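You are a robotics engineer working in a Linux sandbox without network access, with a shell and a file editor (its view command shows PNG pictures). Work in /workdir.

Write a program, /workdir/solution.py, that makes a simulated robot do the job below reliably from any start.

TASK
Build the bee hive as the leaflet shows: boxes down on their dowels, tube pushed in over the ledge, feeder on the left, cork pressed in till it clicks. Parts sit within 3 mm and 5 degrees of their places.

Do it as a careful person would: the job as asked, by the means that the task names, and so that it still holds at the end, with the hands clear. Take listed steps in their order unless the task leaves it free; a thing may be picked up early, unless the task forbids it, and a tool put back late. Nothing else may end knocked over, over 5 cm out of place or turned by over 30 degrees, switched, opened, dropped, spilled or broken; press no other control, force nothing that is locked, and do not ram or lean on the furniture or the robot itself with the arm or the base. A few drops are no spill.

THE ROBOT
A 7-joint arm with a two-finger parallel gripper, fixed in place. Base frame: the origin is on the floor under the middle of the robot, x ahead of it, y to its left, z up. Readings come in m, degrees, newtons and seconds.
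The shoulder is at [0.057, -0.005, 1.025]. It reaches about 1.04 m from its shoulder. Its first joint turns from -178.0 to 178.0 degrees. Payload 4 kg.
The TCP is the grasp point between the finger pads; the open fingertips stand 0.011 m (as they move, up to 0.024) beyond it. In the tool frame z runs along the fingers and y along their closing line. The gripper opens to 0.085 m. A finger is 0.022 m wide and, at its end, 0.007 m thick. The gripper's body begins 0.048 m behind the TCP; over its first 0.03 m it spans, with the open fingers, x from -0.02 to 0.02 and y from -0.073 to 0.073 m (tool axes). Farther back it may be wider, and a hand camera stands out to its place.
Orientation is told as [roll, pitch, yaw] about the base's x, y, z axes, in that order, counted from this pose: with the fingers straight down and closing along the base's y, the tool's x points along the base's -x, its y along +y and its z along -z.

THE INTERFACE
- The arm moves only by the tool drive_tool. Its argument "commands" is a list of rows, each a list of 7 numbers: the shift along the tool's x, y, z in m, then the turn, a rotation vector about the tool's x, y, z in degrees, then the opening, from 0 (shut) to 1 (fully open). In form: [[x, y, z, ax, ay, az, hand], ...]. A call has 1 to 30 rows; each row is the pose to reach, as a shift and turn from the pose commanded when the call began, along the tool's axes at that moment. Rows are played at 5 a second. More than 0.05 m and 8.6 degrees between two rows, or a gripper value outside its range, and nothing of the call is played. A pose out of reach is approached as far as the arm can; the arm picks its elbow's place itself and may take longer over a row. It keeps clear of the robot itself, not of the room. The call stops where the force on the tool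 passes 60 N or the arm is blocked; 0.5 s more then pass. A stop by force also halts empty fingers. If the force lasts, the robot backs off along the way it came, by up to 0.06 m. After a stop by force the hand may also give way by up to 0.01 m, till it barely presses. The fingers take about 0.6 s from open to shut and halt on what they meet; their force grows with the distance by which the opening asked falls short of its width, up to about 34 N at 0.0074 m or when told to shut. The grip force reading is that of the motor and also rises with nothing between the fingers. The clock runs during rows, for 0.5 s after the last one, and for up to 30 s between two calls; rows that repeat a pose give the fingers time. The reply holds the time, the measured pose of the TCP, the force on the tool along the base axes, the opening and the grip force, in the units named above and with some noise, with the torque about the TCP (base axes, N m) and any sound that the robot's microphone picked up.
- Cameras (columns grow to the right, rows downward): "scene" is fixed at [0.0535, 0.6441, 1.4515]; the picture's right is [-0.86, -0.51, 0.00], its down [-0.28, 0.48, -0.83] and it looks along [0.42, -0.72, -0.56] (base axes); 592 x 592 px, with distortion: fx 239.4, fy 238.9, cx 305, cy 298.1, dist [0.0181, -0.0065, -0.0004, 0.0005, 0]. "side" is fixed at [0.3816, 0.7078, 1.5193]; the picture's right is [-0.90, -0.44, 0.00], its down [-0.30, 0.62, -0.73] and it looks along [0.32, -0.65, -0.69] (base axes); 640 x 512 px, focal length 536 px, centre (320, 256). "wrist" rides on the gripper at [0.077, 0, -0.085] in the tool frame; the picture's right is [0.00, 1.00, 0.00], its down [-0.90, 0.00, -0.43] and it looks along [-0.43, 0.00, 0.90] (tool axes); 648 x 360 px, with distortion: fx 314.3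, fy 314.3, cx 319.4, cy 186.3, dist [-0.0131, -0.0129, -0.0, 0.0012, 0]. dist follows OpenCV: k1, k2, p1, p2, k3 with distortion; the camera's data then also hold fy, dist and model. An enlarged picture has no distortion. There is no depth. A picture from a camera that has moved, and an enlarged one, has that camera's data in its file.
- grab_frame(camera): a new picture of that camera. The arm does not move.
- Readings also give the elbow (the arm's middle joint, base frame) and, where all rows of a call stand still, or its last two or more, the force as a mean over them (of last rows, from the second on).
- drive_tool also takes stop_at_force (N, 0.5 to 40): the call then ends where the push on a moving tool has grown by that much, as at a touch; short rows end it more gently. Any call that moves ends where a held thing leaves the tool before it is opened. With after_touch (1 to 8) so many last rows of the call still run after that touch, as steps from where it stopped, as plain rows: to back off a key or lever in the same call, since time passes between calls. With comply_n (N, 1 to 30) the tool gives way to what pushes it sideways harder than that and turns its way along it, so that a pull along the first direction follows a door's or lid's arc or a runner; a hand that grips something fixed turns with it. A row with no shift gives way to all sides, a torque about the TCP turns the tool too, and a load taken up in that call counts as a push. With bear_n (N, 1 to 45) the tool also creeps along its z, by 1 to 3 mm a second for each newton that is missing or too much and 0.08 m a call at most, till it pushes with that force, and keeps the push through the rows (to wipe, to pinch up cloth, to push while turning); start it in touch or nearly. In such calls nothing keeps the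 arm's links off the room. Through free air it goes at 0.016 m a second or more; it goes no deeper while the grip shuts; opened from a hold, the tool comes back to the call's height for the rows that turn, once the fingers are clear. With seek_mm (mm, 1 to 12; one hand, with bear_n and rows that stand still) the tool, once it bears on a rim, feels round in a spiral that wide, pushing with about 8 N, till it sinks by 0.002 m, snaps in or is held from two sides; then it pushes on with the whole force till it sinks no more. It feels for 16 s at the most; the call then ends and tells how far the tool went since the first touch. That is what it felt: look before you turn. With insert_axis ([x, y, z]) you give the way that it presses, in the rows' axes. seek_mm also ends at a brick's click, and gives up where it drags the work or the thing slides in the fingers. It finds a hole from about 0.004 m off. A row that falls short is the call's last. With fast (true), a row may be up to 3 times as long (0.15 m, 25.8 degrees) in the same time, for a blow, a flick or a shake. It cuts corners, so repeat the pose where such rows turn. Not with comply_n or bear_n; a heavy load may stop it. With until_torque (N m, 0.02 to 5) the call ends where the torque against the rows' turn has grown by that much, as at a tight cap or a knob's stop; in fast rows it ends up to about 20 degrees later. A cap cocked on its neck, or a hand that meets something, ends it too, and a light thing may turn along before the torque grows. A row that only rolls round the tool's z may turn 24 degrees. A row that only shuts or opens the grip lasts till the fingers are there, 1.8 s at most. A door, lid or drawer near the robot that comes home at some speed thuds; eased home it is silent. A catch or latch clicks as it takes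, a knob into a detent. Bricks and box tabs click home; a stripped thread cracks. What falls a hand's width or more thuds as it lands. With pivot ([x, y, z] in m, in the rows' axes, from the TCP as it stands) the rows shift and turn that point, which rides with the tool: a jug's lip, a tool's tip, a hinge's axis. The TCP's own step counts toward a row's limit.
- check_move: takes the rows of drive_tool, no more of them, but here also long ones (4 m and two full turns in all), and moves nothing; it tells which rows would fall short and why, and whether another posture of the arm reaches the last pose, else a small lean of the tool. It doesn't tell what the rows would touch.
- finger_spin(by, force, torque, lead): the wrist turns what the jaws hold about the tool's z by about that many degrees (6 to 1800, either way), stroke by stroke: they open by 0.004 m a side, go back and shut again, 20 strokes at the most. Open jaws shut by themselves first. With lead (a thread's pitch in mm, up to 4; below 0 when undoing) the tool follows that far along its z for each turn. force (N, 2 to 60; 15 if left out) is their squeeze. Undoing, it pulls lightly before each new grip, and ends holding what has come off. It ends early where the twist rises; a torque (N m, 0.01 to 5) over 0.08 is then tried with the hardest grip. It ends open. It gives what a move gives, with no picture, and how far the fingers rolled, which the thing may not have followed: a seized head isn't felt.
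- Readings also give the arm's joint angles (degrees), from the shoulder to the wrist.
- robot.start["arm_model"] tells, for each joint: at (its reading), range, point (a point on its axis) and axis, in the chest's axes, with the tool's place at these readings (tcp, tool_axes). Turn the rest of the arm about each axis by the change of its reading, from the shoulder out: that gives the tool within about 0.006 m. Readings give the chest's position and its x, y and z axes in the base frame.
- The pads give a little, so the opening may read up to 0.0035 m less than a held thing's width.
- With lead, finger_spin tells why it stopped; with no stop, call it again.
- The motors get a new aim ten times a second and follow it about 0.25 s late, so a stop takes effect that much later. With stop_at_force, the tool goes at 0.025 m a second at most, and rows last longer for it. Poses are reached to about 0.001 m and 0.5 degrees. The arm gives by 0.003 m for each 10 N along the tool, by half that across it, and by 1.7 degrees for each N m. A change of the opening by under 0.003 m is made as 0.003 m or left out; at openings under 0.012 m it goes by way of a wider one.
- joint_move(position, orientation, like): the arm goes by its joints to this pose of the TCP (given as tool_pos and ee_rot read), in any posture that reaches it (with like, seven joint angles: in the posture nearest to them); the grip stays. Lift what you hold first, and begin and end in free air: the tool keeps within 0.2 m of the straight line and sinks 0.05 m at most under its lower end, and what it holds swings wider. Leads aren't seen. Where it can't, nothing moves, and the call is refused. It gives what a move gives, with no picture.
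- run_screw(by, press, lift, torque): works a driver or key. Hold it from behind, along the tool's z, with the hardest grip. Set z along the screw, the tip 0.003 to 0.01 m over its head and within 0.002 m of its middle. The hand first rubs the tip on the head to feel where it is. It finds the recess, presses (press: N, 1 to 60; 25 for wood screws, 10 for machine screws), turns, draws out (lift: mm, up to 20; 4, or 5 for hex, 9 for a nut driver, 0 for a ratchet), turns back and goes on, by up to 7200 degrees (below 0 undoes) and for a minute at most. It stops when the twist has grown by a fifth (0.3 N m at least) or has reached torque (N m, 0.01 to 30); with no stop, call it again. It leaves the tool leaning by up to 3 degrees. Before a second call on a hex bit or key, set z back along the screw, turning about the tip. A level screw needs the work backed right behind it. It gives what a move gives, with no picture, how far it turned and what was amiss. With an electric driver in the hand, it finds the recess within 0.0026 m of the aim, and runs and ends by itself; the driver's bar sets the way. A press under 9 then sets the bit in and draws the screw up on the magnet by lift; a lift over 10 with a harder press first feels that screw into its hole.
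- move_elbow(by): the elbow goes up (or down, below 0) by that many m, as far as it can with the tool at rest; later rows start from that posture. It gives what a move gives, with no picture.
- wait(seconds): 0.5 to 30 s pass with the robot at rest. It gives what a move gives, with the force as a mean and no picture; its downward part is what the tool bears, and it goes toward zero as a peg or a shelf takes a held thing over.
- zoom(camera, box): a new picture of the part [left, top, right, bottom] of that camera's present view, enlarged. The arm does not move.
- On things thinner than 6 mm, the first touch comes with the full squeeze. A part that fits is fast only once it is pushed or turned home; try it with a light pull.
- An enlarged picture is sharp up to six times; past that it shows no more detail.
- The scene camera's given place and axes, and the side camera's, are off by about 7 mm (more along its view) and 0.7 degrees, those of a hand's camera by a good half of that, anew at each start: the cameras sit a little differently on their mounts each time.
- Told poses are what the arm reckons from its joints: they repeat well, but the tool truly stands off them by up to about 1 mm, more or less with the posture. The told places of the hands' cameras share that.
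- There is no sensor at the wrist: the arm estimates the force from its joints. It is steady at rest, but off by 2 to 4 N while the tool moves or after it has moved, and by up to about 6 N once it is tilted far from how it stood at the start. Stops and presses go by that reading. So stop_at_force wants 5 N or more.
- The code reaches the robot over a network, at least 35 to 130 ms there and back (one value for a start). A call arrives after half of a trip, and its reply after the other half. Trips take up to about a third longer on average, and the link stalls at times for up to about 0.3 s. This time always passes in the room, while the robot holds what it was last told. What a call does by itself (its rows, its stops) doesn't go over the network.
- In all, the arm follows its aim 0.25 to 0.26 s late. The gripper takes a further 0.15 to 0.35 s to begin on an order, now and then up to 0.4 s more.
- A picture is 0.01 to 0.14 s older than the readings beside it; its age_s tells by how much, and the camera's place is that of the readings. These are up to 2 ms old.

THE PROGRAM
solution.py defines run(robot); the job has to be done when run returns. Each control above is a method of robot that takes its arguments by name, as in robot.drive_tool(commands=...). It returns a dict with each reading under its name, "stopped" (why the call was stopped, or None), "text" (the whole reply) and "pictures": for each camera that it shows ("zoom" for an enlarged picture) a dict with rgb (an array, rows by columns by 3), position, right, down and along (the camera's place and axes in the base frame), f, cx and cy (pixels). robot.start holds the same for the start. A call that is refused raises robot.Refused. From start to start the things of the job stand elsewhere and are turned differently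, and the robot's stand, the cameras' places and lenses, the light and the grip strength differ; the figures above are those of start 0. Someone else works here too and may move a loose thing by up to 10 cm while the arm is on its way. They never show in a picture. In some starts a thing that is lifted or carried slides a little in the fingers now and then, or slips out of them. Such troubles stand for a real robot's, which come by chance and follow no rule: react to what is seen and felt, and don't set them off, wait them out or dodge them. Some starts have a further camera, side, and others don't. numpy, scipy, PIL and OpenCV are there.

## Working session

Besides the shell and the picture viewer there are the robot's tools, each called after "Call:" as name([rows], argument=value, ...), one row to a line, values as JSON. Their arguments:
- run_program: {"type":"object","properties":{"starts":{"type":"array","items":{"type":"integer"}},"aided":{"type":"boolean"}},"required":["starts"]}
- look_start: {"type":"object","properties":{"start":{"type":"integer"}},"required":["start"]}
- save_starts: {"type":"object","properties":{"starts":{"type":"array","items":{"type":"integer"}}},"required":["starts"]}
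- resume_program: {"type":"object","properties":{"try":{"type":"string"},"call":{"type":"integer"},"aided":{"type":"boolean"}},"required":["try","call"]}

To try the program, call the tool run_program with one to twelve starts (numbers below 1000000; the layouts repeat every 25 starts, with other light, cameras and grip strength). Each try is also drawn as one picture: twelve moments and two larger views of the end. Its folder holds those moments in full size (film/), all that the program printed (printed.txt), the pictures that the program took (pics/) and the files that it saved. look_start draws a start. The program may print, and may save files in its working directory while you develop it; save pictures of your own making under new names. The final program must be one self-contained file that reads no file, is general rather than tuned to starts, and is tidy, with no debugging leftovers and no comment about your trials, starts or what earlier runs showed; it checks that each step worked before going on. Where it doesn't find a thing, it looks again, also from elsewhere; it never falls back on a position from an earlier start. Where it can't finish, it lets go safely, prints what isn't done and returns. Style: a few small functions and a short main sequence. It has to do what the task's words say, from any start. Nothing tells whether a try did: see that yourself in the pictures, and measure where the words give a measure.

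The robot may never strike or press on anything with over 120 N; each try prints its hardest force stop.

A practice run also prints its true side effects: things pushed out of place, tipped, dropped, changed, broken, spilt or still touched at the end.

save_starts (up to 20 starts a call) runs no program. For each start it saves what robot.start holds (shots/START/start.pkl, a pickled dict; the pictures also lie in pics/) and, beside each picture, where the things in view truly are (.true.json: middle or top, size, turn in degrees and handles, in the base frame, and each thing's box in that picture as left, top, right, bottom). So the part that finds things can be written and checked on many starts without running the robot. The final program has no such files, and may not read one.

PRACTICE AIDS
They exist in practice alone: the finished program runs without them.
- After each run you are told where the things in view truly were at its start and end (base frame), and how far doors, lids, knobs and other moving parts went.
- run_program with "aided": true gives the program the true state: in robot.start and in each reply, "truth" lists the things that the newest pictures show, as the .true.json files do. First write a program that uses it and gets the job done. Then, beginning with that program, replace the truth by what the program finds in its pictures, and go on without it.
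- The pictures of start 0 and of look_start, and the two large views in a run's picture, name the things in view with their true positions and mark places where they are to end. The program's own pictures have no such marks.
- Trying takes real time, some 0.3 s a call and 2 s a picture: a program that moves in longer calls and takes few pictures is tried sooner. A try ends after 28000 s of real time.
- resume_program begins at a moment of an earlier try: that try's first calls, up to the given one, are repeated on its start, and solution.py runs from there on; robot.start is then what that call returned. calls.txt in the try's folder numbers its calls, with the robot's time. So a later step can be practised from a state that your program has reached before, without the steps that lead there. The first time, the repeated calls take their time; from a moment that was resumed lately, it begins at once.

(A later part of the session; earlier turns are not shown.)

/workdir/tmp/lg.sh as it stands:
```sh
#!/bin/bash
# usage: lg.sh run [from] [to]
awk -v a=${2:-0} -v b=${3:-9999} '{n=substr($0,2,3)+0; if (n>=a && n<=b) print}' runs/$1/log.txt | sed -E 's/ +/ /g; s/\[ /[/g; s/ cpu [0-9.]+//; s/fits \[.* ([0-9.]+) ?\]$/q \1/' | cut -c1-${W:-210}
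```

```bash
cd /workdir && cat src/c_arm.py
```

```text
# ---------------------------------------------------------------- the arm

SHOULDER, WRIST, UP = np.array([60, 0, 1025]), np.array([0, 0, -309.5]), np.array([0, 0, 1])
UPPER_ARM, FOREARM, OPEN = 421, 314, 85


def stance(T):
    """Position, lean about x and y, and yaw; the yaw is counted from the last joint's stop."""
    lean = unit(np.cross(UP, -T[:3, 2])) * angle(UP, -T[:3, 2])
    yaw, ahead = heading((pose(0, 0, 0, *-lean) @ T @ DOWN)[:, 0]), heading(carry(T, WRIST) - SHOULDER)
    return np.r_[T[:3, 3], lean[:2], (yaw - ahead) % 360 + ahead]


def forearm(wrist):
    """The forearm's direction with the elbow up, and the elbow's axis; the wrist is counted from the shoulder."""
    far, hinge = norm(wrist), unit(np.cross(UP, wrist))
    drop = np.arccos(np.clip((far ** 2 + FOREARM ** 2 - UPPER_ARM ** 2) / (2 * far * FOREARM), -1, 1))
    return unit(carry(pose(0, 0, 0, *hinge * np.degrees(drop)), wrist)), hinge


def forearm_cloud(T):
    """Points on the forearm's axis, wherever the arm may put its elbow."""
    wrist = carry(T, WRIST) - SHOULDER
    axis = wrist - np.outer(np.arange(0, FOREARM, 50), forearm(wrist)[0])
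    return np.vstack([carry(pose(*SHOULDER, *unit(wrist) * swivel), axis) for swivel in around(70, 35)])


def attainable(T, most):
    """Whether the wrist is within a distance of the shoulder, and not bent too far."""
    wrist = carry(T, WRIST) - SHOULDER
    return 300 < norm(wrist) < most and angle(forearm(wrist)[0], T[:3, 2]) <= 114


def strain(T, most=726):
    """How awkward a pose of the tool is for the arm; infinite where the arm can't take it."""
    wrist = carry(T, WRIST) - SHOULDER
    if wrist[0] < 100 or T[2, 2] > -0.48 or not attainable(T, most):
        return np.inf
    (along, hinge), twist = forearm(wrist), abs(stance(T)[5] - heading(wrist) - 180)
    if np.cross(along, T[:3, 2]) @ hinge < 0.2 or twist > 160:
        return np.inf
    return (angle(UP, -T[:3, 2]) / 15) ** 2 + (max(norm(wrist) - 690, 0) / 20) ** 2 + (twist / 130) ** 4


def raised(T, z):
    """The pose at least at a height, leaning outward as far as the arm's joints demand."""
    T = pose(z=max(z - T[2, 3], 0)) @ T
    spot, hinge = pose(*T[:3, 3]), unit(np.cross(T[:3, 3] - SHOULDER, UP))
    leans = (spot @ pose(0, 0, 0, *hinge * a) @ inv(spot) @ T for a in range(0, 60, 2))
    return next((lean for lean in leans if attainable(lean, 728)), T)


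def line(A, B, step, turn, pivot=np.zeros(3)):
    """Poses from A to B, along which a point of the tool goes straight."""
    a, b = (np.r_[carry(T, pivot), stance(T)[3:]] for T in (A, B))
    n = int(max(norm(b[:3] - a[:3]) / step, norm(b[3:] - a[3:]) / turn)) + 1
    return [pose(*v[:5]) @ pose(rz=v[5]) @ DOWN @ pose(*-pivot) for v in np.linspace(a, b, n + 1)[1:]]


def cheapest(options, allowed):
    """Of rows that begin with a cost, the cheapest that is allowed."""
    options = sorted((option for option in options if option[0] < np.inf), key=lambda option: option[0])
    return next((option for option in options if allowed(*option[1:])), None)


class Arm:
    def __init__(self, robot):
        self.robot, self.opening, self.heard_click = robot, OPEN, False
        self.read(robot.start)

    def read(self, reply):
        self.T = pose(*np.multiply(reply["tool_pos"], 1000))
        self.T[:3, :3] = Rotation.from_euler("xyz", reply["ee_rot"], degrees=True).as_matrix() @ DOWN[:3, :3]
        self.width = 1000 * reply["grip_width"]
        self.heard_click |= "snap" in str(reply.get("heard"))
        return reply

    def unfold(self):
        """Takes the posture with the elbow up and the wrist in the middle of its range."""
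        self.read(self.robot.joint_move(position=[0.55, 0, 1.23], orientation=[0, 35, 180],
                                        like=[0, 10, 0, 70, 0, 60, 0]))

    def play(self, poses, **options):
        steps = [numbers(inv(self.T) @ T) for T in poses]
        rows = np.array([[*step[:3] / 1000, *step[3:], self.opening / OPEN] for step in steps])
        return self.read(self.robot.drive_tool(commands=rows.tolist(), **options))

    def follow(self, poses, **options):
        reply = self.play(poses, **options)
        if reply["stopped"] or norm((poses[-1] - self.T)[:3, 3]) > 15:
            raise Trouble(f"the arm stopped short ({reply['stopped'] or 'out of reach'})")

    def move(self, T, step=32, turn=7, pivot=np.zeros(3), **options):
        while True:
            poses = line(self.T, T, step, turn, pivot)
            self.follow(poses[:22], **options)
            if len(poses) <= 22:
                return

    def settle(self, T):
        """Goes the last bit slowly and comes to rest."""
        self.follow(line(self.T, T, 8, 3) + [T] * 2)

    def creep(self, shift, force):
        """Goes straight on till it meets a force."""
        n = min(30, int(norm(shift)) + 1)
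        return self.play([pose(*shift * (i + 1) / n) @ self.T for i in range(n)], stop_at_force=force)

    def grip(self, opening):
        if opening != self.opening:
            self.opening = opening
            self.play([self.T] * 3)
```

```bash
cd /workdir && cat src/d_job.py; cat src/z_dev.py
```

```text
# ---------------------------------------------------------------- finding things

GOOD = 0.62                                 # share of a shape's edges that must agree with a picture
SAG = 8                                     # allowance for a load that slides down in the fingers
LEANING = (pose(ry=60), pose(ry=120))       # ways in which a plug may lean on an edge after a mishap
SIGHT = pose(77, 0, -85) @ pose(ry=-16)     # a ray of the camera that is well clear of the fingers
LOOKOUTS = [pose(*SHOULDER) @ pose(rz=side) @ pose(out, 0, 210) @ pose(rz=180) @ pose(ry=lean) @ DOWN
            for side, out, lean in ((0, 500, 35), (32, 500, 35), (-32, 500, 35), (15, 620, 30), (-15, 620, 30),
                                    (20, 400, 25), (-20, 400, 25), (52, 550, 30), (-52, 550, 30))]


def offset(part, A, B):
    """Distance and angle between two poses of a part."""
    turn = (angle(A[:3, 2], B[:3, 2]) if part.shape.turned
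            else min(norm(numbers(inv(A) @ B @ pose(rz=a))[3:]) for a in part.spins))
    return norm(carry(A, part.shape.middle) - carry(B, part.shape.middle)), turn


class Bench:
    """Knows where things are, and moves the hand among them."""

    def __init__(self, robot):
        self.robot, self.arm = robot, Arm(robot)
        self.floor, self.block, self.leaflet = make_fittings()
        self.parts = make_parts(self.floor)
        self.mount, self.grey, self.table, self.calibrated = pose(), None, 740, False
        self.load = self.grasp = None   # the part in the hand, and the tool's pose in that part
        self.setbacks = 0               # steps in a row that have failed; each brings other points of view

    def known(self):
        return [thing for thing in [self.floor, self.block, self.leaflet] + self.parts
                if thing.T is not None and thing is not self.load]

    def clear(self, T, cloud, margin, apart_from=()):
        P = carry(T, cloud)
        return P[:, 2].min() > self.table + min(margin, 2) and not any(
            thing.shape.holds(carry(inv(thing.T), P), margin).any()
            for thing in self.known() if thing not in apart_from)

    def room(self, T, cloud, margin, apart_from=()):
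        """Whether the hand and the forearm are clear of things at a pose of the tool."""
        return self.clear(T, cloud, margin, apart_from) and self.clear(pose(), forearm_cloud(T), margin + 50)

    def passable(self, T, cloud, margin):
        return self.room(T, cloud, margin) and carry(T, cloud)[:, 2].min() > self.table + min(margin, 10)

    def route(self, goal):
        """Stops that lead up, over and down, no higher than needed; a load stays low for as long as it has room."""
        start, cloud, pivot = self.arm.T, hand_cloud(round(self.arm.width)), np.zeros(3)
        lowest, berth, corners = self.table + 170, 18, [goal]
        if self.load:
            points = carry(inv(self.grasp), self.load.shape.points)
            cloud, pivot = np.vstack([cloud, points, points + SAG * UP]), points.mean(0)
            level = line(start, pose(z=min(start[2, 3] - goal[2, 3], 0)) @ goal, 12, 5, pivot)
            level = list(takewhile(lambda T: strain(T) < np.inf and self.passable(T, cloud, 10), level))
            start = next((T for T in level[:2:-1] if self.passable(T, cloud, 40)), start)
            corner = raised(pose(y=start[1, 3] - goal[1, 3]) @ goal, 0)
            lowest, berth, corners = self.table, 10, [goal] + [corner] * int(strain(corner, 730) < np.inf)
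        for z, corner in product(max(lowest, min(start[2, 3], goal[2, 3])) + np.arange(0, 420, 10), corners):
            stops = [start, raised(start, z), raised(corner, z), raised(goal, z), goal]
            if all(self.passable(T, cloud, margin) for A, B, margin in zip(stops[1:], stops[2:], (berth, berth, 0))
                   for T in line(A, B, 12, 5, pivot)):
                return stops, pivot
        raise Trouble("there is no free way")

    def lowered(self, stops, pivot):
        """Close-set poses through the stops, brought down to a finger's breadth above what lies beneath the load."""
        cloud = np.vstack([hand_cloud(round(self.arm.width)), carry(inv(self.grasp), self.load.shape.points)])

        def lowest(T):
            lower = (pose(z=-drop) @ T for drop in count(2, 2))
            return [T, *takewhile(lambda T: strain(T) < np.inf and self.passable(T, cloud, 10), lower)][-1]
        way = [lowest(T) for A, B in zip(stops, stops[1:]) for T in line(A, B, 8, 4, pivot)]
        way, rows = np.array([stops[0], *way, stops[-1]]), np.arange(len(way) + 2)
        way[:, 2, 3] = np.max(way[:, 2, 3] - 12 * abs(rows - rows[:, None]), axis=1)
        return way

    def travel(self, goal):
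        """Takes the hand to a pose; a part that could roll off the table is carried slowly, and low if it may be."""
        (stops, pivot), rolls = self.route(goal), self.load and self.load.shape.turned
        if rolls and goal[2, 3] < self.table + 120:
            way = self.lowered([self.arm.T] + stops, pivot)
            for poses in np.array_split(way, len(way) // 30 + 1):
                self.arm.follow(poses)
        else:
            for stop in stops:
                if norm(numbers(inv(self.arm.T) @ stop)) > 4:
                    self.arm.move(stop, 18 if rolls else 32, pivot=pivot)
        self.arm.settle(goal)

    def shot(self, target=None, size=None):
        """A picture of all that the camera sees, or of so many mm round a target."""
        lens = self.robot.start["pictures"]["wrist"]
        whole = np.array(lens["rgb"].shape[1::-1])
        corner, span = 0 * whole, whole
        if target is not None:
            x, y, z = carry(inv(self.arm.T @ CAMERA @ self.mount), target)
            span = whole * np.clip(lens["f"] * size / z / whole[1], 1 / 6, 1)
            corner = np.clip(np.array([lens["cx"], lens["cy"]]) + lens["f"] * np.array([x, y]) / z - span / 2,
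                             0, whole - span)
        box = np.r_[corner, corner + span].astype(int).tolist()
        data = self.robot.zoom(camera="wrist", box=box)["pictures"]["zoom"]
        self.grey = table_grey(data["rgb"]) if self.grey is None else self.grey
        hand = Shape(fingers(self.arm.width - 6)), self.arm.T     # narrower, so that the pads' edges are left out
        return Shot(data, self.mount, self.grey, [hand] + [(thing.shape, thing.T) for thing in self.known()])

    def face(self, part, distance, slant, side=0):
        """Brings the camera before a part, about so far off the vertical and turned about so far aside."""
        ahead = pose(*part.centre) @ pose(rz=heading(part.centre - SHOULDER) + 180)
        options = []
        for turn, lean, back in product(around(150, 15), around(56, 7), (0, 60, 120)):
            T = ahead @ pose(rz=turn) @ pose(ry=lean) @ DOWN @ pose(z=-distance - back) @ inv(SIGHT)
            misfit = ((abs(lean) - slant) / 5) ** 2 + ((turn - side) / 30) ** 2 + back / 10
            options.append((strain(T, 720) + misfit, T))
        head = carry(part.T, part.shape.points[part.shape.points[:, 2] > part.shape.middle[2] + 2][::7])

        def hidden(T):
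            return np.any([other.shape.hides(carry(inv(other.T), head), carry(inv(other.T) @ T, SIGHT[:3, 3]))
                           for other in self.known() if other is not part] + [np.zeros(len(head))], 0).mean()
        for most in (0.15, 0.5):
            choice = cheapest(options, lambda T: self.room(T, hand_cloud(OPEN), 25) and hidden(T) < most)
            if choice:
                self.travel(choice[1])
                self.arm.grip(OPEN)
                return self.shot(part.centre, 100 if part.small else 1.1 * part.span)
        raise Trouble("there is no free view of it")

    def scan(self, wanted):
        """Looks over the table, from one place after another, till the wanted things are found."""
        for lookout in np.roll(LOOKOUTS, -max(self.setbacks - 2, 0), axis=0):
            if all(thing.T is not None for thing in wanted):
                return
            self.travel(lookout)
            self.arm.grip(OPEN)
            overview = self.shot()
            if self.leaflet.T is None:
                self.leaflet.T = find_leaflet(overview, self.leaflet, self.table)
            self.identify(overview, wanted if self.floor.T is None else wanted + [self.block])
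        missing = [thing.name for thing in wanted if thing.T is None]
        if missing:
            for part in self.parts:     # it may lie where another loose part is wrongly thought to be
                part.T = None if part.loose else part.T
            raise Trouble("not found: " + ", ".join(missing))

    def identify(self, overview, wanted):
        """Takes a closer picture of each patch that may be a missing thing, and of such a thing's seat."""
        for small, colour in product((False, True), HUES):
            kind = [thing for thing in wanted if (thing.small, thing.colours[0]) == (small, colour)]
            places = patches(overview, kind[0], self.known(), self.table) if kind else []
            places += [carry(thing.goal, thing.shape.middle) for thing in kind
                       if thing.support and not thing.support.loose]
            for place in places:
                missing = [thing for thing in kind if thing.T is None]
                if missing:
                    shot = self.shot(place, 120 if small else 1.4 * kind[0].span)
                    quality, T, thing = best((*self.examine(shot, thing, place), thing) for thing in missing)
                    if quality > (0.73 if thing.shape.turned else GOOD) and painted(shot, thing, T) > 0.15:
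                        thing.T = T

    def examine(self, shot, part, place):
        """The best fit of a part in the direction of a place, on the table or on top of a known thing."""
        if part is self.floor:
            return recognise(shot, part, place, self.table, part.rests, (20, 20, 10, 0.5, 0.5, 10))
        tops = [(thing, solid, carry(thing.T, solid.high)[2]) for thing in self.known() if thing.T[2, 2] > 0.99
                for solid in thing.shape.solids if isinstance(solid, Block)]
        fits, rests = [], part.rests + (LEANING if self.setbacks and part.shape.turned else ())
        for thing, solid, level in [(None, None, self.table)] + tops:
            spot = place + (place - shot.eye) * (level + 20 - place[2]) / (place - shot.eye)[2]
            borne = not thing or solid.holds(carry(inv(thing.T), [*spot[:2], level]), part.span / 6)
            if borne and not any(other.shape.solids[0].holds(carry(inv(other.T), spot), -part.span / 12)
                                 for other in self.known() if other is not part):
                fits.append(recognise(shot, part, spot, level, rests))
        return best(fit for fit in fits if fit[0] > 0 and self.clear(fit[1], part.core, -2, [part]))

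    def calibrate(self):
        """Finds the floor board's place and the camera's seat on the hand from several views of the board."""
        floor, shots, guesses = self.floor, [], []
        floor.T = None
        self.arm.unfold()
        self.scan([floor])
        for slant, side in ((0, 0), (20, 90), (28, 135), (20, -90), (28, -135)):
            shots.append(self.face(floor, 290, slant, side))
            guess = sweep(shots[-1], floor.shape, [floor.T], grid(around(30, 3), around(30, 3), [0]), 3)
            guesses.append(best(refine(shots[-1], floor.shape, T, (20, 20, 20, 1, 1, 3)) for T in guess)[1])

        def poses(v):
            return [shot.T @ inv(shot.T @ pose(*v[:6]) @ pose(*slack)) @ floor.T @ pose(*v[6:12])
                    for shot, slack in zip(shots, v[12:].reshape(-1, 6))]
        sigma = np.r_[[4] * 3, [0.4] * 3, [30] * 3, 0.3, 0.3, 5, ([0.3] * 3 + [0.05] * 3) * len(shots)]
        v = adjust(shots, floor.shape, poses, sigma, (4, 3, 2, 1.2, 0.8), guesses)
        self.mount, T = pose(*v[:6]), floor.T @ pose(*v[6:12])
        floor.T = pose(*T[:3, 3], rz=heading(T[:, 0]))
        self.table, self.calibrated = floor.T[2, 3] + floor.shape.bounds.low[2], True

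    def inspect(self, part):
        """Takes a close look at a part, in its seat or wherever it is, and gives the picture."""
        shot = self.face(part, 260, 35 if part.small else 0, (0, 0, 60, -60)[self.setbacks % 4])
        quality, T, seated = 0, None, offset(part, part.T, part.goal)[0] < 20
        if seated and part.small:
            depths = np.outer(np.arange(-1, part.depth + 2, 0.5), part.goal[:3, 2])
            quality, T = best(refine(shot, part.shape, T, (0.4, 0.4, 3, 0.1, 0.1, 0.1), T, NARROW)
                              for T in [part.goal] + sweep(shot, part.shape, [part.goal], depths, 1))
        if quality < GOOD:
            guesses = [part.T] + sweep(shot, part.shape, [part.T], grid(*[around(12, 1.5)] * 3), 1.5)
            quality, T = best(refine(shot, part.shape, T, LOOSE) for T in guesses)
        if quality < GOOD or not seated:
            penalty = 0.2 if part.small else 0.08
            quality, T = max((quality, T), self.examine(shot, part, part.centre),
                             key=lambda fit: fit[0] - penalty * (fit[1] is T))
        part.T = T if quality >= GOOD else None
        if part.T is None:
            raise Trouble("it is not where it was")
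        return shot

    def locate(self, part):
        """Finds a part's pose; where it lies off the middle of the picture, a second look follows."""
        self.scan(self.parts)
        aim, shot = part.centre, self.inspect(part)
        if norm(part.centre - aim) > 18:
            shot = self.inspect(part)
        if part.marks:
            part.T = facing(shot, part, part.T)

    def check_neighbours(self, part):
        """Makes sure that the loose things round a part are where they were."""
        shot = self.shot()
        for other in self.known():
            rows = other.shape.seen_from(carry(inv(other.T), shot.eye))
            if (other.loose and 0 < norm(other.centre - part.centre) < (other.span + part.span) / 2 + 60
                    and len(shot.edges(other.shape, other.T)) > 0.4 * len(rows)):
                quality, T = refine(shot, other.shape, other.T, (2, 2, 0.5, 0.1, 0.1, 2))
                other.T = T if quality > 0.5 else None
        self.scan(self.parts)


# ---------------------------------------------------------------- handling

ROOM = 11               # by which the fingers are opened wider than a part
DETOUR = 20             # the cost of setting a part down on its way
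EASY, HARD = 70, 170    # costs of a route from which on detours, and then skew grasps, are considered
APPROACH = [(0, 0), (0, 25), (0, 50), (70, 0), (35, 50), (70, 50), (140, 25)]   # up, and back along the fingers


def link(starts, ends):
    """The cheapest grasp that serves at both ends of a move: cost, grasp, and the two ways."""
    return min(((grasp.cost + starts[grasp][0] + ends[grasp][0], grasp, starts[grasp], ends[grasp])
                for grasp in starts if grasp in ends), key=lambda route: route[0], default=(np.inf,))
< truncated lines 248-271 >
...@ rolled
                    cost = strain(tool) + strain(pose(z=25) @ tool) + roll ** 2 / 2 + 4 * (roll != 0)
                    cost += 12 * sum(norm((T - tool)[:3] * [60, 60, 60, 1]) < 30 for T in self.tried)
                    options += [(cost, tool, spun, 9, cloud), (cost + 4, tool, spun, 3, cloud)]
            ways[grasp] = cheapest(options, allowed)
        return {grasp: way[:3] for grasp, way in ways.items() if way}

    def stops(self, part):
        """Poses on the table at which the part could be set down and taken anew."""
        spots = sorted(self.spots + [part.centre], key=lambda spot: norm(spot - part.centre))[:4]
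        poses = [resting(part, rest, *spot[:2], self.table, yaw) for rest, spot in product(part.rests[:2], spots)
                 for yaw in ([0] if part.shape.turned and rest[2, 2] > 0.5 else range(0, 360, 45))]
        return [T for T in poses if self.clear(pose(z=3) @ T, part.shape.points, 25, [part])]

    def plan(self, part):
        """A grasp, the way to take the part with it, and the way to set it down: in its place or at a stop."""
        across = [grasp for grasp in part.grasps if abs(grasp.tool[2, 1]) < 0.5]
        ends = {grasp: (cost + grasp.cost, spun, True)
                for grasp, (cost, _, spun) in self.holds(part, part.goal, across).items()}
        starts = self.holds(part, part.T, part.grasps)
        for T in self.stops(part):
            if link(starts, ends)[0] < EASY:
                break
            stop = self.holds(part, T, part.grasps)
            onward = DETOUR + link(stop, ends)[0] + norm(T[:3, 3] - part.centre) / 40
            ends.update({grasp: (cost + onward, spun, False) for grasp, (cost, _, spun) in stop.items()
                         if cost + onward < ends.get(grasp, [np.inf])[0]})
        if link(starts, ends)[0] > HARD:
            starts = self.holds(part, part.T, part.grasps, around(21, 3))
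        cost, *route = link(starts, ends)
        if cost == np.inf:
            raise Trouble("there is no way to take it")
        return route

    def pick(self, part, grasp, tool, spun):
        arm = self.arm
        arm.grip(grasp.width + ROOM)
        self.travel(tool @ pose(z=-50))
        shot, sigma = self.shot(part.centre, 90 if part.small else 300), (4, 4, 0.3, 0.1, 0.1, 2)
        quality, part.T = refine(shot, part.shape, spun, sigma)
        rivals = sweep(shot, part.shape, [spun], grid(around(part.span / 4, 2), around(part.span / 4, 2), [0]), 2)
        if quality < max(0.5, best(refine(shot, part.shape, T, sigma) for T in rivals)[0] - 0.12):
            raise Trouble("it has been moved")
        tool = part.T @ inv(spun) @ tool
        arm.move(tool, step=5, stop_at_force=10)
        arm.settle(tool)
        arm.grip(0)
        if not -4.5 < arm.width - grasp.width < 3:
            arm.grip(grasp.width + ROOM)
            raise Trouble("the fingers have missed it")
        self.load, self.grasp, self.origin, self.girth, part.presses = part, grasp.tool, part.T, grasp.width, 0
        if not part.small and part.centre[2] < self.table + 35:
            self.spots.append(part.centre)
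        way = part.goal[:3, 2] if offset(part, part.T, part.goal)[0] < part.depth + 5 else UP
        arm.move(raised(pose(*30 * way) @ arm.T, 0), step=8)

    def check_hold(self):
        """Measures how the part sits in the fingers; it may have slid down, and a box may have turned."""
        part, arm = self.load, self.arm
        part.T = arm.T @ inv(self.grasp)
        if arm.width < self.girth - 5:
            raise Trouble("it has slipped out")
        shot = self.shot(part.centre, 90 if part.small else 300)
        pads = arm.T @ pose(z=12, ry=heading(-arm.T[2, [2, 0]]))
        swing, aside, sigma = (0, 2, (1, 0.7, 4, 0.2, 0.3, 0.2)) if part.small else (24, 16, (5, 2, 5, 3, 5, 1))
        turns = [pads @ pose(ry=a) @ inv(pads) @ part.T for a in around(swing, 3)]
        guesses = sweep(shot, part.shape, turns, grid(around(aside, 1), [0], around(16, 1)) @ pads[:3, :3].T, 1)
        quality, T = refine(shot, part.shape, part.T, sigma, pads, NARROW)
        fits = [(quality + 0.05, T), refine(shot, part.shape, part.T, sigma, pads)]
        fits += [refine(shot, part.shape, T, sigma, pads, spans) for T, spans in product(guesses[:2], (WIDE, NARROW))]
        quality, T = refine(shot, part.shape, part.T, LOOSE)
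        quality, T = best(fits + [(quality - 0.25, T)])
        if quality < 0.5:
            raise Trouble("it can't be made out in the fingers")
        part.T, self.grasp = T, inv(T) @ arm.T

    def line_up(self, wanted, way):
        """Corrects the hand till the held part is at a pose, or nearly so along a way; tells whether it is."""
        for _ in range(4):
            tool = wanted @ self.grasp
            if strain(tool, 734) == np.inf or not self.room(tool, hand_cloud(round(self.arm.width)), -1):
                return False
            self.arm.settle(tool)
            self.check_hold()
            along = way * ((self.load.centre - carry(wanted, self.load.shape.middle)) @ way)
            error = max(offset(self.load, pose(*-0.65 * along) @ self.load.T, wanted))
            if error < 0.8:
                break
        return error < 2

    def place(self, goal, way, depth, push):
        """Lines the held part up before its goal and moves it in against a way, till it bears."""
        arm = self.arm
        self.travel(pose(*way * (depth + 12 + SAG * way[2])) @ goal @ self.grasp)
        self.check_hold()
        aside = unit(np.cross(way, arm.T[:3, 1]))
        for shift in (0, 0, 2, -2):
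            if not self.line_up(pose(*way * (depth + 5) + aside * shift) @ goal, way):
                break
            arm.creep(-way * (depth + 10 + push), push)
            if (arm.T @ inv(self.grasp) - goal)[:3, 3] @ way < max(depth / 2, 7):
                return self.let_go(way)
            arm.settle(pose(*way * depth) @ arm.T)
        for top in [part for part in self.parts if not part.small and not part.loose][-1:]:
            top.loose = True
        raise Trouble("it won't go in")

    def let_go(self, way):
        part, arm = self.load, self.arm
        part.T, self.load = arm.T @ inv(self.grasp), None
        arm.grip(self.girth + ROOM)
        arm.move(raised(pose(*way * 40) @ arm.T, 0), step=10)

    def free_hand(self):
        """A part that is still in the hand goes back where it came from; one that has fallen counts as lost."""
        if self.load and self.arm.width < self.girth - 5:
            self.load.T, self.load = None, None
        if self.load:
            self.travel(pose(z=25) @ self.origin @ self.grasp)
            self.arm.creep(-45 * UP, 8)
            self.let_go(UP)

    def move_on(self, part):
        """Takes the part to its place, or to a stop from which it can be taken there."""
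        self.check_neighbours(part)
        grasp, (_, tool, spun), (_, goal, final) = self.plan(part)
        self.tried.append(tool)
        self.pick(part, grasp, tool, spun)
        self.place(goal, *((goal[:3, 2], part.depth, part.push) if final else (UP, 0, 6)))

    def press(self, part):
        """Pushes a plug home with the shut fingers."""
        arm, way = self.arm, part.goal[:3, 2]
        end = part.T @ pose(z=part.shape.bounds.high[2] + 15)
        tools = [end @ pose(rz=a) @ pose(ry=slant) @ DOWN @ pose(z=5 - tips(0))
                 for a, slant in product(range(0, 360, 30), around(90, 6))]
        choice = cheapest([(strain(T), T) for T in tools],
                          lambda T: self.room(pose(*-way * 15) @ T, hand_cloud(0), 3, [part]))
        if not choice:
            raise Trouble("there is no way to press it")
        arm.grip(0)
        self.travel(choice[1])
        force = 34 if part.clicks and not arm.heard_click else part.push
        arm.creep(-way * (20 + force), force)
        arm.move(choice[1], step=10)
        part.presses += 1

    def advance(self, part):
        """Takes a close look at a part, and does the next thing that it needs."""
        self.free_hand()
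        self.locate(part)
        distance, turn = offset(part, part.T, part.goal)
        tolerance = 4 if part.presses else 1.5 if part.small else 3
        unlatched = part.clicks and not self.arm.heard_click and part.presses < 3
        if distance < tolerance and turn < 3.5 and not unlatched:
            part.loose = False
        elif part.small and distance < part.depth - 2 and turn < 7:
            self.press(part)
        else:
            self.move_on(part)

    def withdraw(self):
        """Sets down what may still be in the hand, and lifts the hand clear."""
        with suppress(Trouble, self.robot.Refused):
            self.free_hand()
        with suppress(Trouble, self.robot.Refused):
            if self.load:
                self.arm.creep(-UP * (self.arm.T[2, 3] - self.table), 8)
                self.let_go(UP)
            self.travel(LOOKOUTS[0])


def run(robot):
    builder = Builder(robot)
    for _ in range(70):
        part = next((part for part in builder.parts if part.loose), None)
        if part is None or builder.setbacks > 7:
            break
        try:
            if not builder.calibrated:
                builder.calibrate()
            builder.advance(part)
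            builder.setbacks = 0
        except (Trouble, robot.Refused) as trouble:
            print(f"{part.name}: {trouble}")
            builder.setbacks += 1
    builder.withdraw()
    undone = [part.name for part in builder.parts if part.loose] + ["the cork's click"] * (not builder.arm.heard_click)
    print("Not done: " + ", ".join(undone) if undone else "The hive is built.")
# ================================================================ development wrapper
import time as _time, pickle as _pickle, traceback as _tb, re as _re
np.set_printoptions(suppress=True, precision=2, linewidth=170)
_S = dict(n=0, shot=None, bench=None, truth=None, calls=[], fits=[], t=0)
def _log(*a):
    with open('log.txt', 'a') as f: print('[%3d %5.0f]' % (len(_S['calls']), _S['t']), *a, file=f)
def _flush():
    shot, b = _S['shot'], _S['bench']
    if shot is None: return
    _S['shot'] = None
    im = np.uint8(np.clip(shot.rgb, 0, 255))[..., ::-1].copy()
    try:
        for th in b.known() + ([b.load] if b.load else []):
            rows = shot.edges(th.shape, th.T)
            for u in shot.pixels(carry(th.T, rows[:, :3])): cv2.circle(im, tuple(np.int32(u * 16)), 13, (255, 0, 255), -1, cv2.LINE_AA, 4)
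    except Exception as e: _log('overlay', e)
    cv2.imwrite('v%03d_%s.jpg' % (_S['shotcall'], _S['why']), im)
class _Robot:
    def __init__(s, r): s._r = r; s.start = r.start; s.Refused = r.Refused
    def __getattr__(s, name):
        def call(**kw):
            _flush()
            r = getattr(s._r, name)(**kw)
            keep = {k: v for k, v in r.items() if k != 'pictures'}
            keep['pictures'] = {k: {a: b for a, b in v.items() if a != 'rgb'} for k, v in r.get('pictures', {}).items()}
            _S['calls'].append((name, kw, keep)); _S['t'] = r.get('time', _S['t'])
            if r.get('truth'): _S['truth'] = r['truth']
            odd = [l for l in r['text'].split('\n') if not l.startswith(('chest', 'elbow', 'time', 'tool_pos', 'ee_rot', 'wrist_force', 'ft_torque', 'grip_width', 'gripper_force', 'joint', 'mean force'))]
            if name != 'zoom' and (r.get('stopped') or odd or kw.get('stop_at_force', 10) != 10 or 'bear_n' in kw):
                _log('   ', name, {k: v for k, v in kw.items() if k != 'commands'}, 'pos', r['tool_pos'], 'F', r['wrist_force'], 'M', r['ft_torque'], 'w', r['grip_width'], 'STOP' if r.get('stopped') else '', ' | '.join(odd).replace('the force on the tool changed by as much as was asked; the commanded pose now lies on the row\'s line, as far along', 'touch'))
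            return r
        return call
def _truth(part):
    key = dict(nest='blue', brood='green', lower='yellow', upper='yellow', lid='red', entrance='bamboo', cork='cork', feeder='syrup').get(part.name.split()[0])
    ts = [t for t in _S['truth'] or [] if key and t['name'].startswith(key)]
    if not ts or part.T is None: return ''
    t = min(ts, key=lambda t: norm(np.array(t['centre']) * 1000 - part.centre))
    return 'err %s yawerr %.1f tilt %s' % (part.centre - np.array(t['centre']) * 1000, (heading(part.T[:, 0]) - 90 - t['yaw'] + 180) % 360 - 180, t['tilt'])
def _wrap(cls, name, after):
    f = getattr(cls, name)
    def g(self, *a, **k):
        _S['fits'] = []; t0 = _time.process_time()
        try: r = f(self, *a, **k)
        except Trouble as e:
            _log(name, 'TROUBLE', e, 'fits', np.array(sorted(_S['fits'])[-4:])); raise
        _log(name, after(self, r, *a), 'fits', np.array(sorted(_S['fits'])[-3:]), 'cpu %.1f' % (_time.process_time() - t0))
        return r
    setattr(cls, name, g)
_refine = refine
def refine(*a, **k):
    r = _refine(*a, **k); _S['fits'].append(r[0]); return r
_recognise = recognise
def recognise(shot, part, place, *a, **k):
    r = _recognise(shot, part, place, *a, **k); _log('    recognise', part.name, place[:2].round(), 'level %.0f %.2f' % (a[0], r[0])); return r
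_shot = Bench.shot
def _shot2(self, *a):
    s = _shot(self, *a); import sys
    _S.update(shot=s, bench=self, shotcall=len(_S['calls']), why=sys._getframe(1).f_code.co_name)
    _S.setdefault('shots', {})[len(_S['calls'])] = dict(mount=self.mount, grey=self.grey, tool=self.arm.T, width=self.arm.width, table=self.table, grasp=self.grasp, load=self.load and self.load.name, things={t.name: t.T for t in [self.floor, self.block, self.leaflet] + self.parts})
    return s
Bench.shot = _shot2
def _st(T): return np.r_[T[:3, 3], stance(T)[3:]].round(0)
_wrap(Bench, 'calibrate', lambda s, r: ('mount', numbers(s.mount), 'floor', numbers(s.floor.T)))
_wrap(Bench, 'locate', lambda s, r, p, *a: '%s at %s off goal %s %s' % (p.name, numbers(p.T), numbers(inv(p.goal) @ p.T), _truth(p)))
_wrap(Bench, 'check_neighbours', lambda s, r, p: np.array(_S['fits']))
_wrap(Builder, 'plan', lambda s, r, p: '%s final %s grasp %.0f w%d pick %.1f %s place %.1f %s' % (p.name, r[2][2], r[0].cost, r[0].width, r[1][0], _st(r[1][1]), r[2][0], _st(r[2][1] @ r[0].tool)))
_wrap(Builder, 'pick', lambda s, r, p, *a: 'width %.1f' % s.arm.width)
_ch = Builder.check_hold
def _ch2(self, *a):
    _S['g0'] = self.grasp; return _ch(self, *a)
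Builder.check_hold = _ch2
_wrap(Builder, 'check_hold', lambda s, r: 'change %s off goal %s w %.1f %s' % (numbers(pose(z=-12) @ inv(s.grasp) @ _S['g0'] @ pose(z=12)), numbers(inv(s.load.goal) @ s.load.T), s.arm.width, _truth(s.load)))
_run = run
def run(robot):
    try: _run(_Robot(robot))
    except Exception: _log(_tb.format_exc()); print(_tb.format_exc()[-700:])
    _flush()
    _pickle.dump(dict(calls=_S['calls'], shots=_S.get('shots')), open('calls.pkl', 'wb'))
    b = _S['bench']; print('built', sum(not p.loose for p in b.parts), 'calls', len(_S['calls']), 'time', _S['t'], 'cpu %.0f' % _time.process_time())
```

```bash
cd /workdir && sed -n 240,275p src/d_job.py; cat tmp/sab4.py; cat tmp/t137.py; cat tmp/replay.py; cat tmp/t_plan2.py; cat tmp/mk_state.py; cat tmp/ed.py
```

```text
EASY, HARD = 70, 170    # costs of a route from which on detours, and then skew grasps, are considered
APPROACH = [(0, 0), (0, 25), (0, 50), (70, 0), (35, 50), (70, 50), (140, 25)]   # up, and back along the fingers


def link(starts, ends):
    """The cheapest grasp that serves at both ends of a move: cost, grasp, and the two ways."""
    return min(((grasp.cost + starts[grasp][0] + ends[grasp][0], grasp, starts[grasp], ends[grasp])
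                for grasp in starts if grasp in ends), key=lambda route: route[0], default=(np.inf,))


class Builder(Bench):
    def __init__(self, robot):
        super().__init__(robot)
        self.spots = []                     # places on the table that big parts have left
        self.tried = []                     # poses in which the hand has reached for a part
        self.origin = self.girth = None     # where the part in the hand came from, and its width there

    def holds(self, part, T, grasps, rolls=(0,)):
        """For each grasp that can hold the part at a pose, the best way: cost, tool pose and spun part."""
        spins, ways = [T @ pose(rz=a) for a in part.spins], {}

        def allowed(tool, spun, margin, cloud):
            approach = (pose(z=up) @ tool @ pose(z=-back) for up, back in APPROACH)
            return (not part.shape.holds(carry(inv(spun) @ tool, cloud), 1.5).any()
                    and all(self.room(T, cloud, margin, [part, part.support]) and self.clear(T, cloud, 1.5, [part])
                            for T in approach))
        for grasp in grasps:
            options, cloud = [], hand_cloud(grasp.width + ROOM)
            for roll in rolls:
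                rolled = grasp.tool @ pose(z=12, rx=roll) @ pose(z=-12)
                for spun in spins:
                    tool = pose(z=0.4 * abs(roll)) @ spun @ rolled
                    cost = strain(tool) + strain(pose(z=25) @ tool) + roll ** 2 / 2 + 4 * (roll != 0)
                    cost += 12 * sum(norm((T - tool)[:3] * [60, 60, 60, 1]) < 30 for T in self.tried)
                    options += [(cost, tool, spun, 9, cloud), (cost + 4, tool, spun, 3, cloud)]
            ways[grasp] = cheapest(options, allowed)

# ---- practice only: lose plugs in motion
_rng = np.random.default_rng()
_follow = Arm.follow
_AT = {'entrance tube': _rng.uniform(5, 250), ['cork', 'feeder'][_rng.integers(2)]: _rng.uniform(5, 300)}
def _follow2(self, poses, **o):
    b = _S['bench']
    if b is not None and b.load is not None and b.load.name in _AT and not o:
        p = b.load
        for i, T in enumerate(poses):
            d = carry(T @ inv(b.grasp), p.shape.middle) - carry(p.goal, p.shape.middle)
            if abs(d[1]) < _AT[p.name]:
                del _AT[p.name]
                k = max(i - 1, 0); ps = list(poses[:k + 5]); ps += [ps[-1]] * (k + 5 - len(ps)); 
                if len(ps) > 30: _follow(self, ps[:10]); ps = ps[10:]; k -= 10
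                steps = [numbers(inv(self.T) @ T) for T in ps]
                rows = [[*(s[:3] / 1000).tolist(), *s[3:].tolist(), ((b.girth + 5) / OPEN if k <= j < k + 3 else 0)] for j, s in enumerate(steps)]
                self.read(self.robot.drive_tool(commands=rows))
                self.read(self.robot.wait(seconds=2))
                r = self.robot.zoom(camera='scene', box=[0, 0, 592, 592])
                print('DROP', p.name, 'at', d.round(), 'w %.1f ->' % self.width, [((np.array(t['centre']) * 1000 - b.floor.T[:3, 3]).round(), t['tilt']) for t in r.get('truth') or [] if t['name'].endswith(p.name.split()[-1])])
                raise Trouble('dropped on purpose')
    return _follow(self, poses, **o)
Arm.follow = _follow2
exec(open('tmp/replay.py').read())
class Rb:
    start=dict(tool_pos=[0.4,0,1],ee_rot=[0,0,0],grip_width=0.085)
def bench(m):
    b=Builder(Rb())
    for t in [b.floor,b.block,b.leaflet]+b.parts: t.T=m['things'][t.name]
    b.table=m['table']; b.arm.T=m['tool']; return b
if __name__=='__main__':
    b=bench(Run('runs/026_start137').shots[178])
    for p in b.parts:
        for q in b.parts: q.T=q.goal
        print(p.name, np.mean([b.clear(pose(*np.random.randn(3)*0.7)@p.goal,p.core,-2,[p]) for _ in range(50)]))
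import sys, pickle, glob, time
exec(open('/workdir/tmp/core.py').read())
np.set_printoptions(suppress=True, precision=2, linewidth=170)
class Run:
    def __init__(s, d):
        s.d = d; x = pickle.load(open(d + '/calls.pkl', 'rb')); s.calls, s.shots = x['calls'], x['shots']
        s.files = dict(zip([i + 1 for i, c in enumerate(s.calls) if c[0] == "zoom"], sorted(glob.glob(d + '/pics/*_zoom.png'))))
    def get(s, i):
        m = s.shots[i]; things = list(make_fittings()); things += make_parts(things[0])
        for t in things: t.T = m['things'].get(t.name)
        data = dict(s.calls[i - 1][2]['pictures']['zoom'], rgb=cv2.imread(s.files[i])[..., ::-1])
        screens = [(Shape(fingers(m['width'] - 6)), m['tool'])] + [(t.shape, t.T) for t in things if t.T is not None and t.name != m['load']]
        return Shot(data, m['mount'], m['grey'], screens), {t.name: t for t in things}, m
    def truth(s, i): return s.calls[i - 1][2].get('truth')
def draw(shot, items, gain=1):
    im = np.uint8(np.clip(shot.rgb * gain, 0, 255))[..., ::-1].copy()
    for shape, T in items:
        for u in shot.pixels(carry(T, shot.edges(shape, T)[:, :3])): cv2.circle(im, tuple(np.int32(u * 16)), 13, (255, 0, 255), -1, cv2.LINE_AA, 4)
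    return im
def mont(ims, cols=2, name='/workdir/tmp/a.png'):
    ims = ims + [0 * ims[0]] * (-len(ims) % cols)
    cv2.imwrite(name, np.vstack([np.hstack(ims[i:i + cols]) for i in range(0, len(ims), cols)]))
exec(open('tmp/t137.py').read().replace("if __name__=='__main__':","if 0:"))
for d,k in (('046_start213',9),('044_start163',102)):
    r=Run('runs/'+d); m=r.shots[k]; b=bench(m); p=b.parts[1]
    print(d, p.centre, p.T[:3,2])
    starts=b.holds(p,p.T,p.grasps); sk=b.holds(p,p.T,p.grasps,around(21,3))
    across=[g for g in p.grasps if abs(g.tool[2,1])<0.5]; ends=b.holds(p,p.goal,across)
    print('starts',len(starts),'skew',len(sk),'ends',len(ends),'stops',len(b.stops(p)))
    for g in p.grasps:
        why=[]
        cloud=hand_cloud(g.width+ROOM)
        for a in p.spins:
            spun=p.T@pose(rz=a); tool=spun@g.tool
            if strain(tool)+strain(pose(z=25)@tool)==np.inf: continue
            if p.shape.holds(carry(inv(spun)@tool,cloud),1.5).any(): why.append('self'); continue
            P=carry(tool,cloud)
            w=[t.name[:5] for t in b.known() if t is not p and t.shape.holds(carry(inv(t.T),P),1.5).any()]
            w3=[t.name[:5]+'3' for t in b.known() if t is not p and t is not p.support and t.shape.holds(carry(inv(t.T),P),3).any()]
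            if P[:,2].min()<b.table+2: w.append('tab%.0f'%(P[:,2].min()-b.table))
            why.append('+'.join(w or w3) or 'approach/ok')
        if why: print('  ',numbers(g.tool@pose(z=tips(g.width))@DOWN).round(0),g.width,'%.0f'%g.cost,g in starts,g in sk,g in ends,why)
import pickle, sys, numpy as np
d, k = sys.argv[1], int(sys.argv[2])
sh = pickle.load(open(f'runs/{d}/calls.pkl', 'rb'))['shots']; m = sh[min(j for j in sh if j >= k)]
L = lambda T: None if T is None else np.round(T, 5).tolist()
open('tmp/res.py', 'w').write(f'''
_init = Builder.__init__
def _init2(self, robot):
    _init(self, robot)
    robot.start = dict(robot.start, pictures=robot._r.grab_frame(camera='wrist')['pictures'])
    things = {({n: L(T) for n, T in m['things'].items()})!r}
    for t in [self.floor, self.block, self.leaflet] + self.parts: t.T = None if things[t.name] is None else np.array(things[t.name])
    self.mount, self.grey, self.table, self.calibrated = np.array({L(m['mount'])}), np.array({L(m['grey'])}), {m['table']}, True
    self.parts[0].loose = False; self.spots = [np.array([489., 130, 770])]; self.arm.opening = 0; self.setbacks = 1; _S['bench'] = self
Builder.__init__ = _init2
_adv = Builder.advance
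def _adv2(self, part):
    _adv(self, part)
    if not self.parts[1].loose:
        for q in self.parts: q.loose = False
Builder.advance = _adv2
''')
def sub(path, old, new):
    s=open(path).read(); assert s.count(old)==1,(path,old,s.count(old)); open(path,'w').write(s.replace(old,new))
def between(path, a, b, new):
    s=open(path).read(); i=s.index(a); j=s.index(b,i) if b else len(s); open(path,'w').write(s[:i]+new+s[j:])
A,B,C,D,Z='src/a_shapes.py','src/b_vision.py','src/c_arm.py','src/d_job.py','src/z_dev.py'
```

```bash
cd /workdir && tmp/lg.sh 049_start172 | head -120; ls runs/049_start172 | head -60
```

```text
[5 10] recognise floor board [812. -46.] level 740 0.46
[6 10] recognise floor board [560. -58.] level 740 0.63
[22 47] calibrate ('mount', array([-5.5 , 9.74, -18.01, 0.04, 0.29, 0.16]), 'floor', array([557.78, -57.32, 789.14, -0. , -0. , -97.08])) q 1.
[26 54] recognise lower honey box [804. -47.] level 759 0.85
[26 54] recognise upper honey box [804. -47.] level 759 0.85
[27 54] recognise lower honey box [609. 139.] level 759 0.28
[27 54] recognise upper honey box [609. 139.] level 759 0.28
[28 54] recognise lower honey box [556. -75.] level 759 0.77
[28 54] recognise lower honey box [557. -71.] level 789 0.54
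[28 54] recognise lower honey box [557. -74.] level 769 0.88
[28 54] recognise upper honey box [556. -75.] level 759 0.77
[28 54] recognise upper honey box [557. -71.] level 789 0.54
[28 54] recognise upper honey box [557. -74.] level 769 0.88
[29 54] recognise lower honey box [556. -82.] level 759 0.96
[29 54] recognise lower honey box [556. -78.] level 789 0.49
[29 54] recognise lower honey box [556. -81.] level 769 0.88
[29 54] recognise upper honey box [556. -82.] level 759 0.96
[29 54] recognise upper honey box [556. -78.] level 789 0.49
[29 54] recognise upper honey box [556. -81.] level 769 0.88
[30 54] recognise nest box [532. 332.] level 759 0.68
[31 54] recognise brood box [710. 310.] level 759 0.86
[32 54] recognise brood box [557. -69.] level 759 0.65
[32 54] recognise brood box [557. -65.] level 789 0.49
[32 54] recognise brood box [557. -67.] level 769 0.46
[33 54] recognise lid [612. -569.] level 759 0.14
[34 54] recognise lid [670. -261.] level 759 0.76
[35 54] recognise lid [377. -160.] level 759 0.18
[36 54] recognise lid [555. -89.] level 759 0.52
[36 54] recognise lid [556. -84.] level 789 0.39
[36 54] recognise lid [556. -88.] level 769 0.49
[37 54] recognise entrance tube [758. 488.] level 759 0.40
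[37 54] recognise cork [758. 488.] level 759 0.54
[37 54] recognise feeder [758. 488.] level 759 0.71
[38 54] recognise entrance tube [506. 191.] level 759 0.47
[38 54] recognise cork [506. 191.] level 759 0.31
[38 54] recognise feeder [506. 191.] level 759 0.25
[39 54] recognise entrance tube [704. 371.] level 759 0.42
[39 54] recognise cork [704. 371.] level 759 0.34
[39 54] recognise feeder [704. 371.] level 759 0.37
[40 54] recognise entrance tube [536. 503.] level 759 0.41
[40 54] recognise cork [536. 503.] level 759 0.95
[40 54] recognise feeder [536. 503.] level 759 0.26
[41 54] recognise entrance tube [743. 368.] level 759 0.51
[41 54] recognise feeder [743. 368.] level 759 0.36
[42 54] recognise entrance tube [416. -571.] level 759 0.30
[42 54] recognise feeder [416. -571.] level 759 0.35
[43 54] recognise feeder block [659. 473.] level 759 0.56
[44 54] recognise feeder block [515. 80.] level 759 0.27
[44 54] recognise feeder block [516. 79.] level 769 0.28
[45 54] recognise feeder block [767. -523.] level 759 0.20
[46 54] recognise feeder block [374. -154.] level 759 0.11
[47 54] recognise feeder block [881. -514.] level 759 0.31
[48 54] recognise feeder block [458. -586.] level 759 0.28
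[52 163] recognise lower honey box [799. -48.] level 759 0.83
[52 163] recognise upper honey box [799. -48.] level 759 0.83
[53 163] recognise lower honey box [613. 135.] level 759 0.40
[53 163] recognise upper honey box [613. 135.] level 759 0.40
[54 163] recognise lower honey box [580. -153.] level 759 0.31
[54 163] recognise lower honey box [575. -132.] level 789 0.25
[54 163] recognise lower honey box [578. -146.] level 769 0.27
[54 163] recognise upper honey box [580. -153.] level 759 0.31
[54 163] recognise upper honey box [575. -132.] level 789 0.25
[54 163] recognise upper honey box [578. -146.] level 769 0.27
[55 163] recognise lower honey box [588. -189.] level 759 0.31
[55 163] recognise upper honey box [588. -189.] level 759 0.31
[56 163] recognise brood box [705. 315.] level 759 0.88
[57 163] recognise brood box [571. -117.] level 759 0.31
[57 163] recognise brood box [567. -97.] level 789 0.23
[57 163] recognise brood box [570. -110.] level 769 0.29
[58 163] recognise lid [592. 858.] level 759 0.29
[59 163] recognise lid [677. -250.] level 759 0.63
[60 163] recognise lid [332. 287.] level 759 0.24
[61 163] recognise lid [195. 660.] level 759 0.18
[62 163] recognise lid [409. 858.] level 759 0.37
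[63 163] recognise lid [596. -226.] level 759 0.75
[64 163] recognise entrance tube [761. 470.] level 759 0.40
[64 163] recognise feeder [761. 470.] level 759 0.77
[65 163] recognise entrance tube [506. 419.] level 759 0.83
[66 163] recognise entrance tube [758. 347.] level 759 0.52
[67 163] recognise entrance tube [758. 317.] level 759 0.60
[68 163] recognise entrance tube [275. 368.] level 759 0.21
[69 163] recognise entrance tube [704. 365.] level 759 0.48
[70 163] recognise feeder block [656. 470.] level 759 0.63
[74 248] recognise lower honey box [805. -45.] level 759 0.87
[74 248] recognise upper honey box [805. -45.] level 759 0.87
[75 248] recognise lower honey box [622. 135.] level 759 0.24
[75 248] recognise upper honey box [622. 135.] level 759 0.24
[76 248] recognise lower honey box [851. -558.] level 759 0.28
[76 248] recognise upper honey box [851. -558.] level 759 0.28
[77 248] recognise lower honey box [409. -750.] level 759 0.23
[77 248] recognise upper honey box [409. -750.] level 759 0.23
[78 248] recognise lower honey box [578. 3.] level 759 0.46
[78 248] recognise lower honey box [574. -11.] level 789 0.40
[78 248] recognise lower honey box [577. -2.] level 769 0.38
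[78 248] recognise lower honey box [574. -10.] level 788 0.40
[78 248] recognise upper honey box [578. 3.] level 759 0.46
[78 248] recognise upper honey box [574. -11.] level 789 0.40
[78 248] recognise upper honey box [577. -2.] level 769 0.38
[78 248] recognise upper honey box [574. -10.] level 788 0.40
[79 248] recognise lower honey box [586. 25.] level 759 0.37
[79 248] recognise lower honey box [581. 11.] level 789 0.34
[79 248] recognise lower honey box [584. 20.] level 769 0.34
[79 248] recognise lower honey box [581. 11.] level 788 0.36
[79 248] recognise upper honey box [586. 25.] level 759 0.37
[79 248] recognise upper honey box [581. 11.] level 789 0.34
[79 248] recognise upper honey box [584. 20.] level 769 0.34
[79 248] recognise upper honey box [581. 11.] level 788 0.36
[80 248] recognise brood box [699. 269.] level 759 0.53
[81 248] recognise brood box [571. -20.] level 759 0.37
[81 248] recognise brood box [566. -32.] level 789 0.31
[81 248] recognise brood box [569. -24.] level 769 0.42
[82 248] recognise entrance tube [980. 125.] level 759 0.38
[83 248] recognise entrance tube [659. -775.] level 759 0.24
[84 248] recognise entrance tube [443. -778.] level 759 0.25
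[85 248] recognise entrance tube [692. -778.] level 759 0.20
[86 248] recognise entrance tube [503. -778.] level 759 0.21
[87 248] recognise entrance tube [374. -727.] level 759 0.37
[91 336] recognise lower honey box [802. -47.] level 759 0.88
[91 336] recognise upper honey box [802. -47.] level 759 0.88
[92 336] recognise lower honey box [613. 140.] level 759 0.26
calls.pkl
calls.txt
film
film.png
log.txt
pics
printed.txt
solution.py
v004_scan.jpg
v005_identify.jpg
v006_identify.jpg
v009_face.jpg
v012_face.jpg
v015_face.jpg
v019_face.jpg
v022_face.jpg
v025_scan.jpg
v026_identify.jpg
v027_identify.jpg
v028_identify.jpg
v029_identify.jpg
v030_identify.jpg
v031_identify.jpg
v032_identify.jpg
v033_identify.jpg
v034_identify.jpg
v035_identify.jpg
v036_identify.jpg
v037_identify.jpg
v038_identify.jpg
v039_identify.jpg
v040_identify.jpg
v041_identify.jpg
v042_identify.jpg
v043_identify.jpg
v044_identify.jpg
v045_identify.jpg
v046_identify.jpg
v047_identify.jpg
v048_identify.jpg
v051_scan.jpg
v052_identify.jpg
v053_identify.jpg
v054_identify.jpg
v055_identify.jpg
v056_identify.jpg
v057_identify.jpg
v058_identify.jpg
v059_identify.jpg
v060_identify.jpg
v061_identify.jpg
v062_identify.jpg
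v063_identify.jpg
v064_identify.jpg
v065_identify.jpg
v066_identify.jpg
v067_identify.jpg
v068_identify.jpg
v069_identify.jpg
v070_identify.jpg
```

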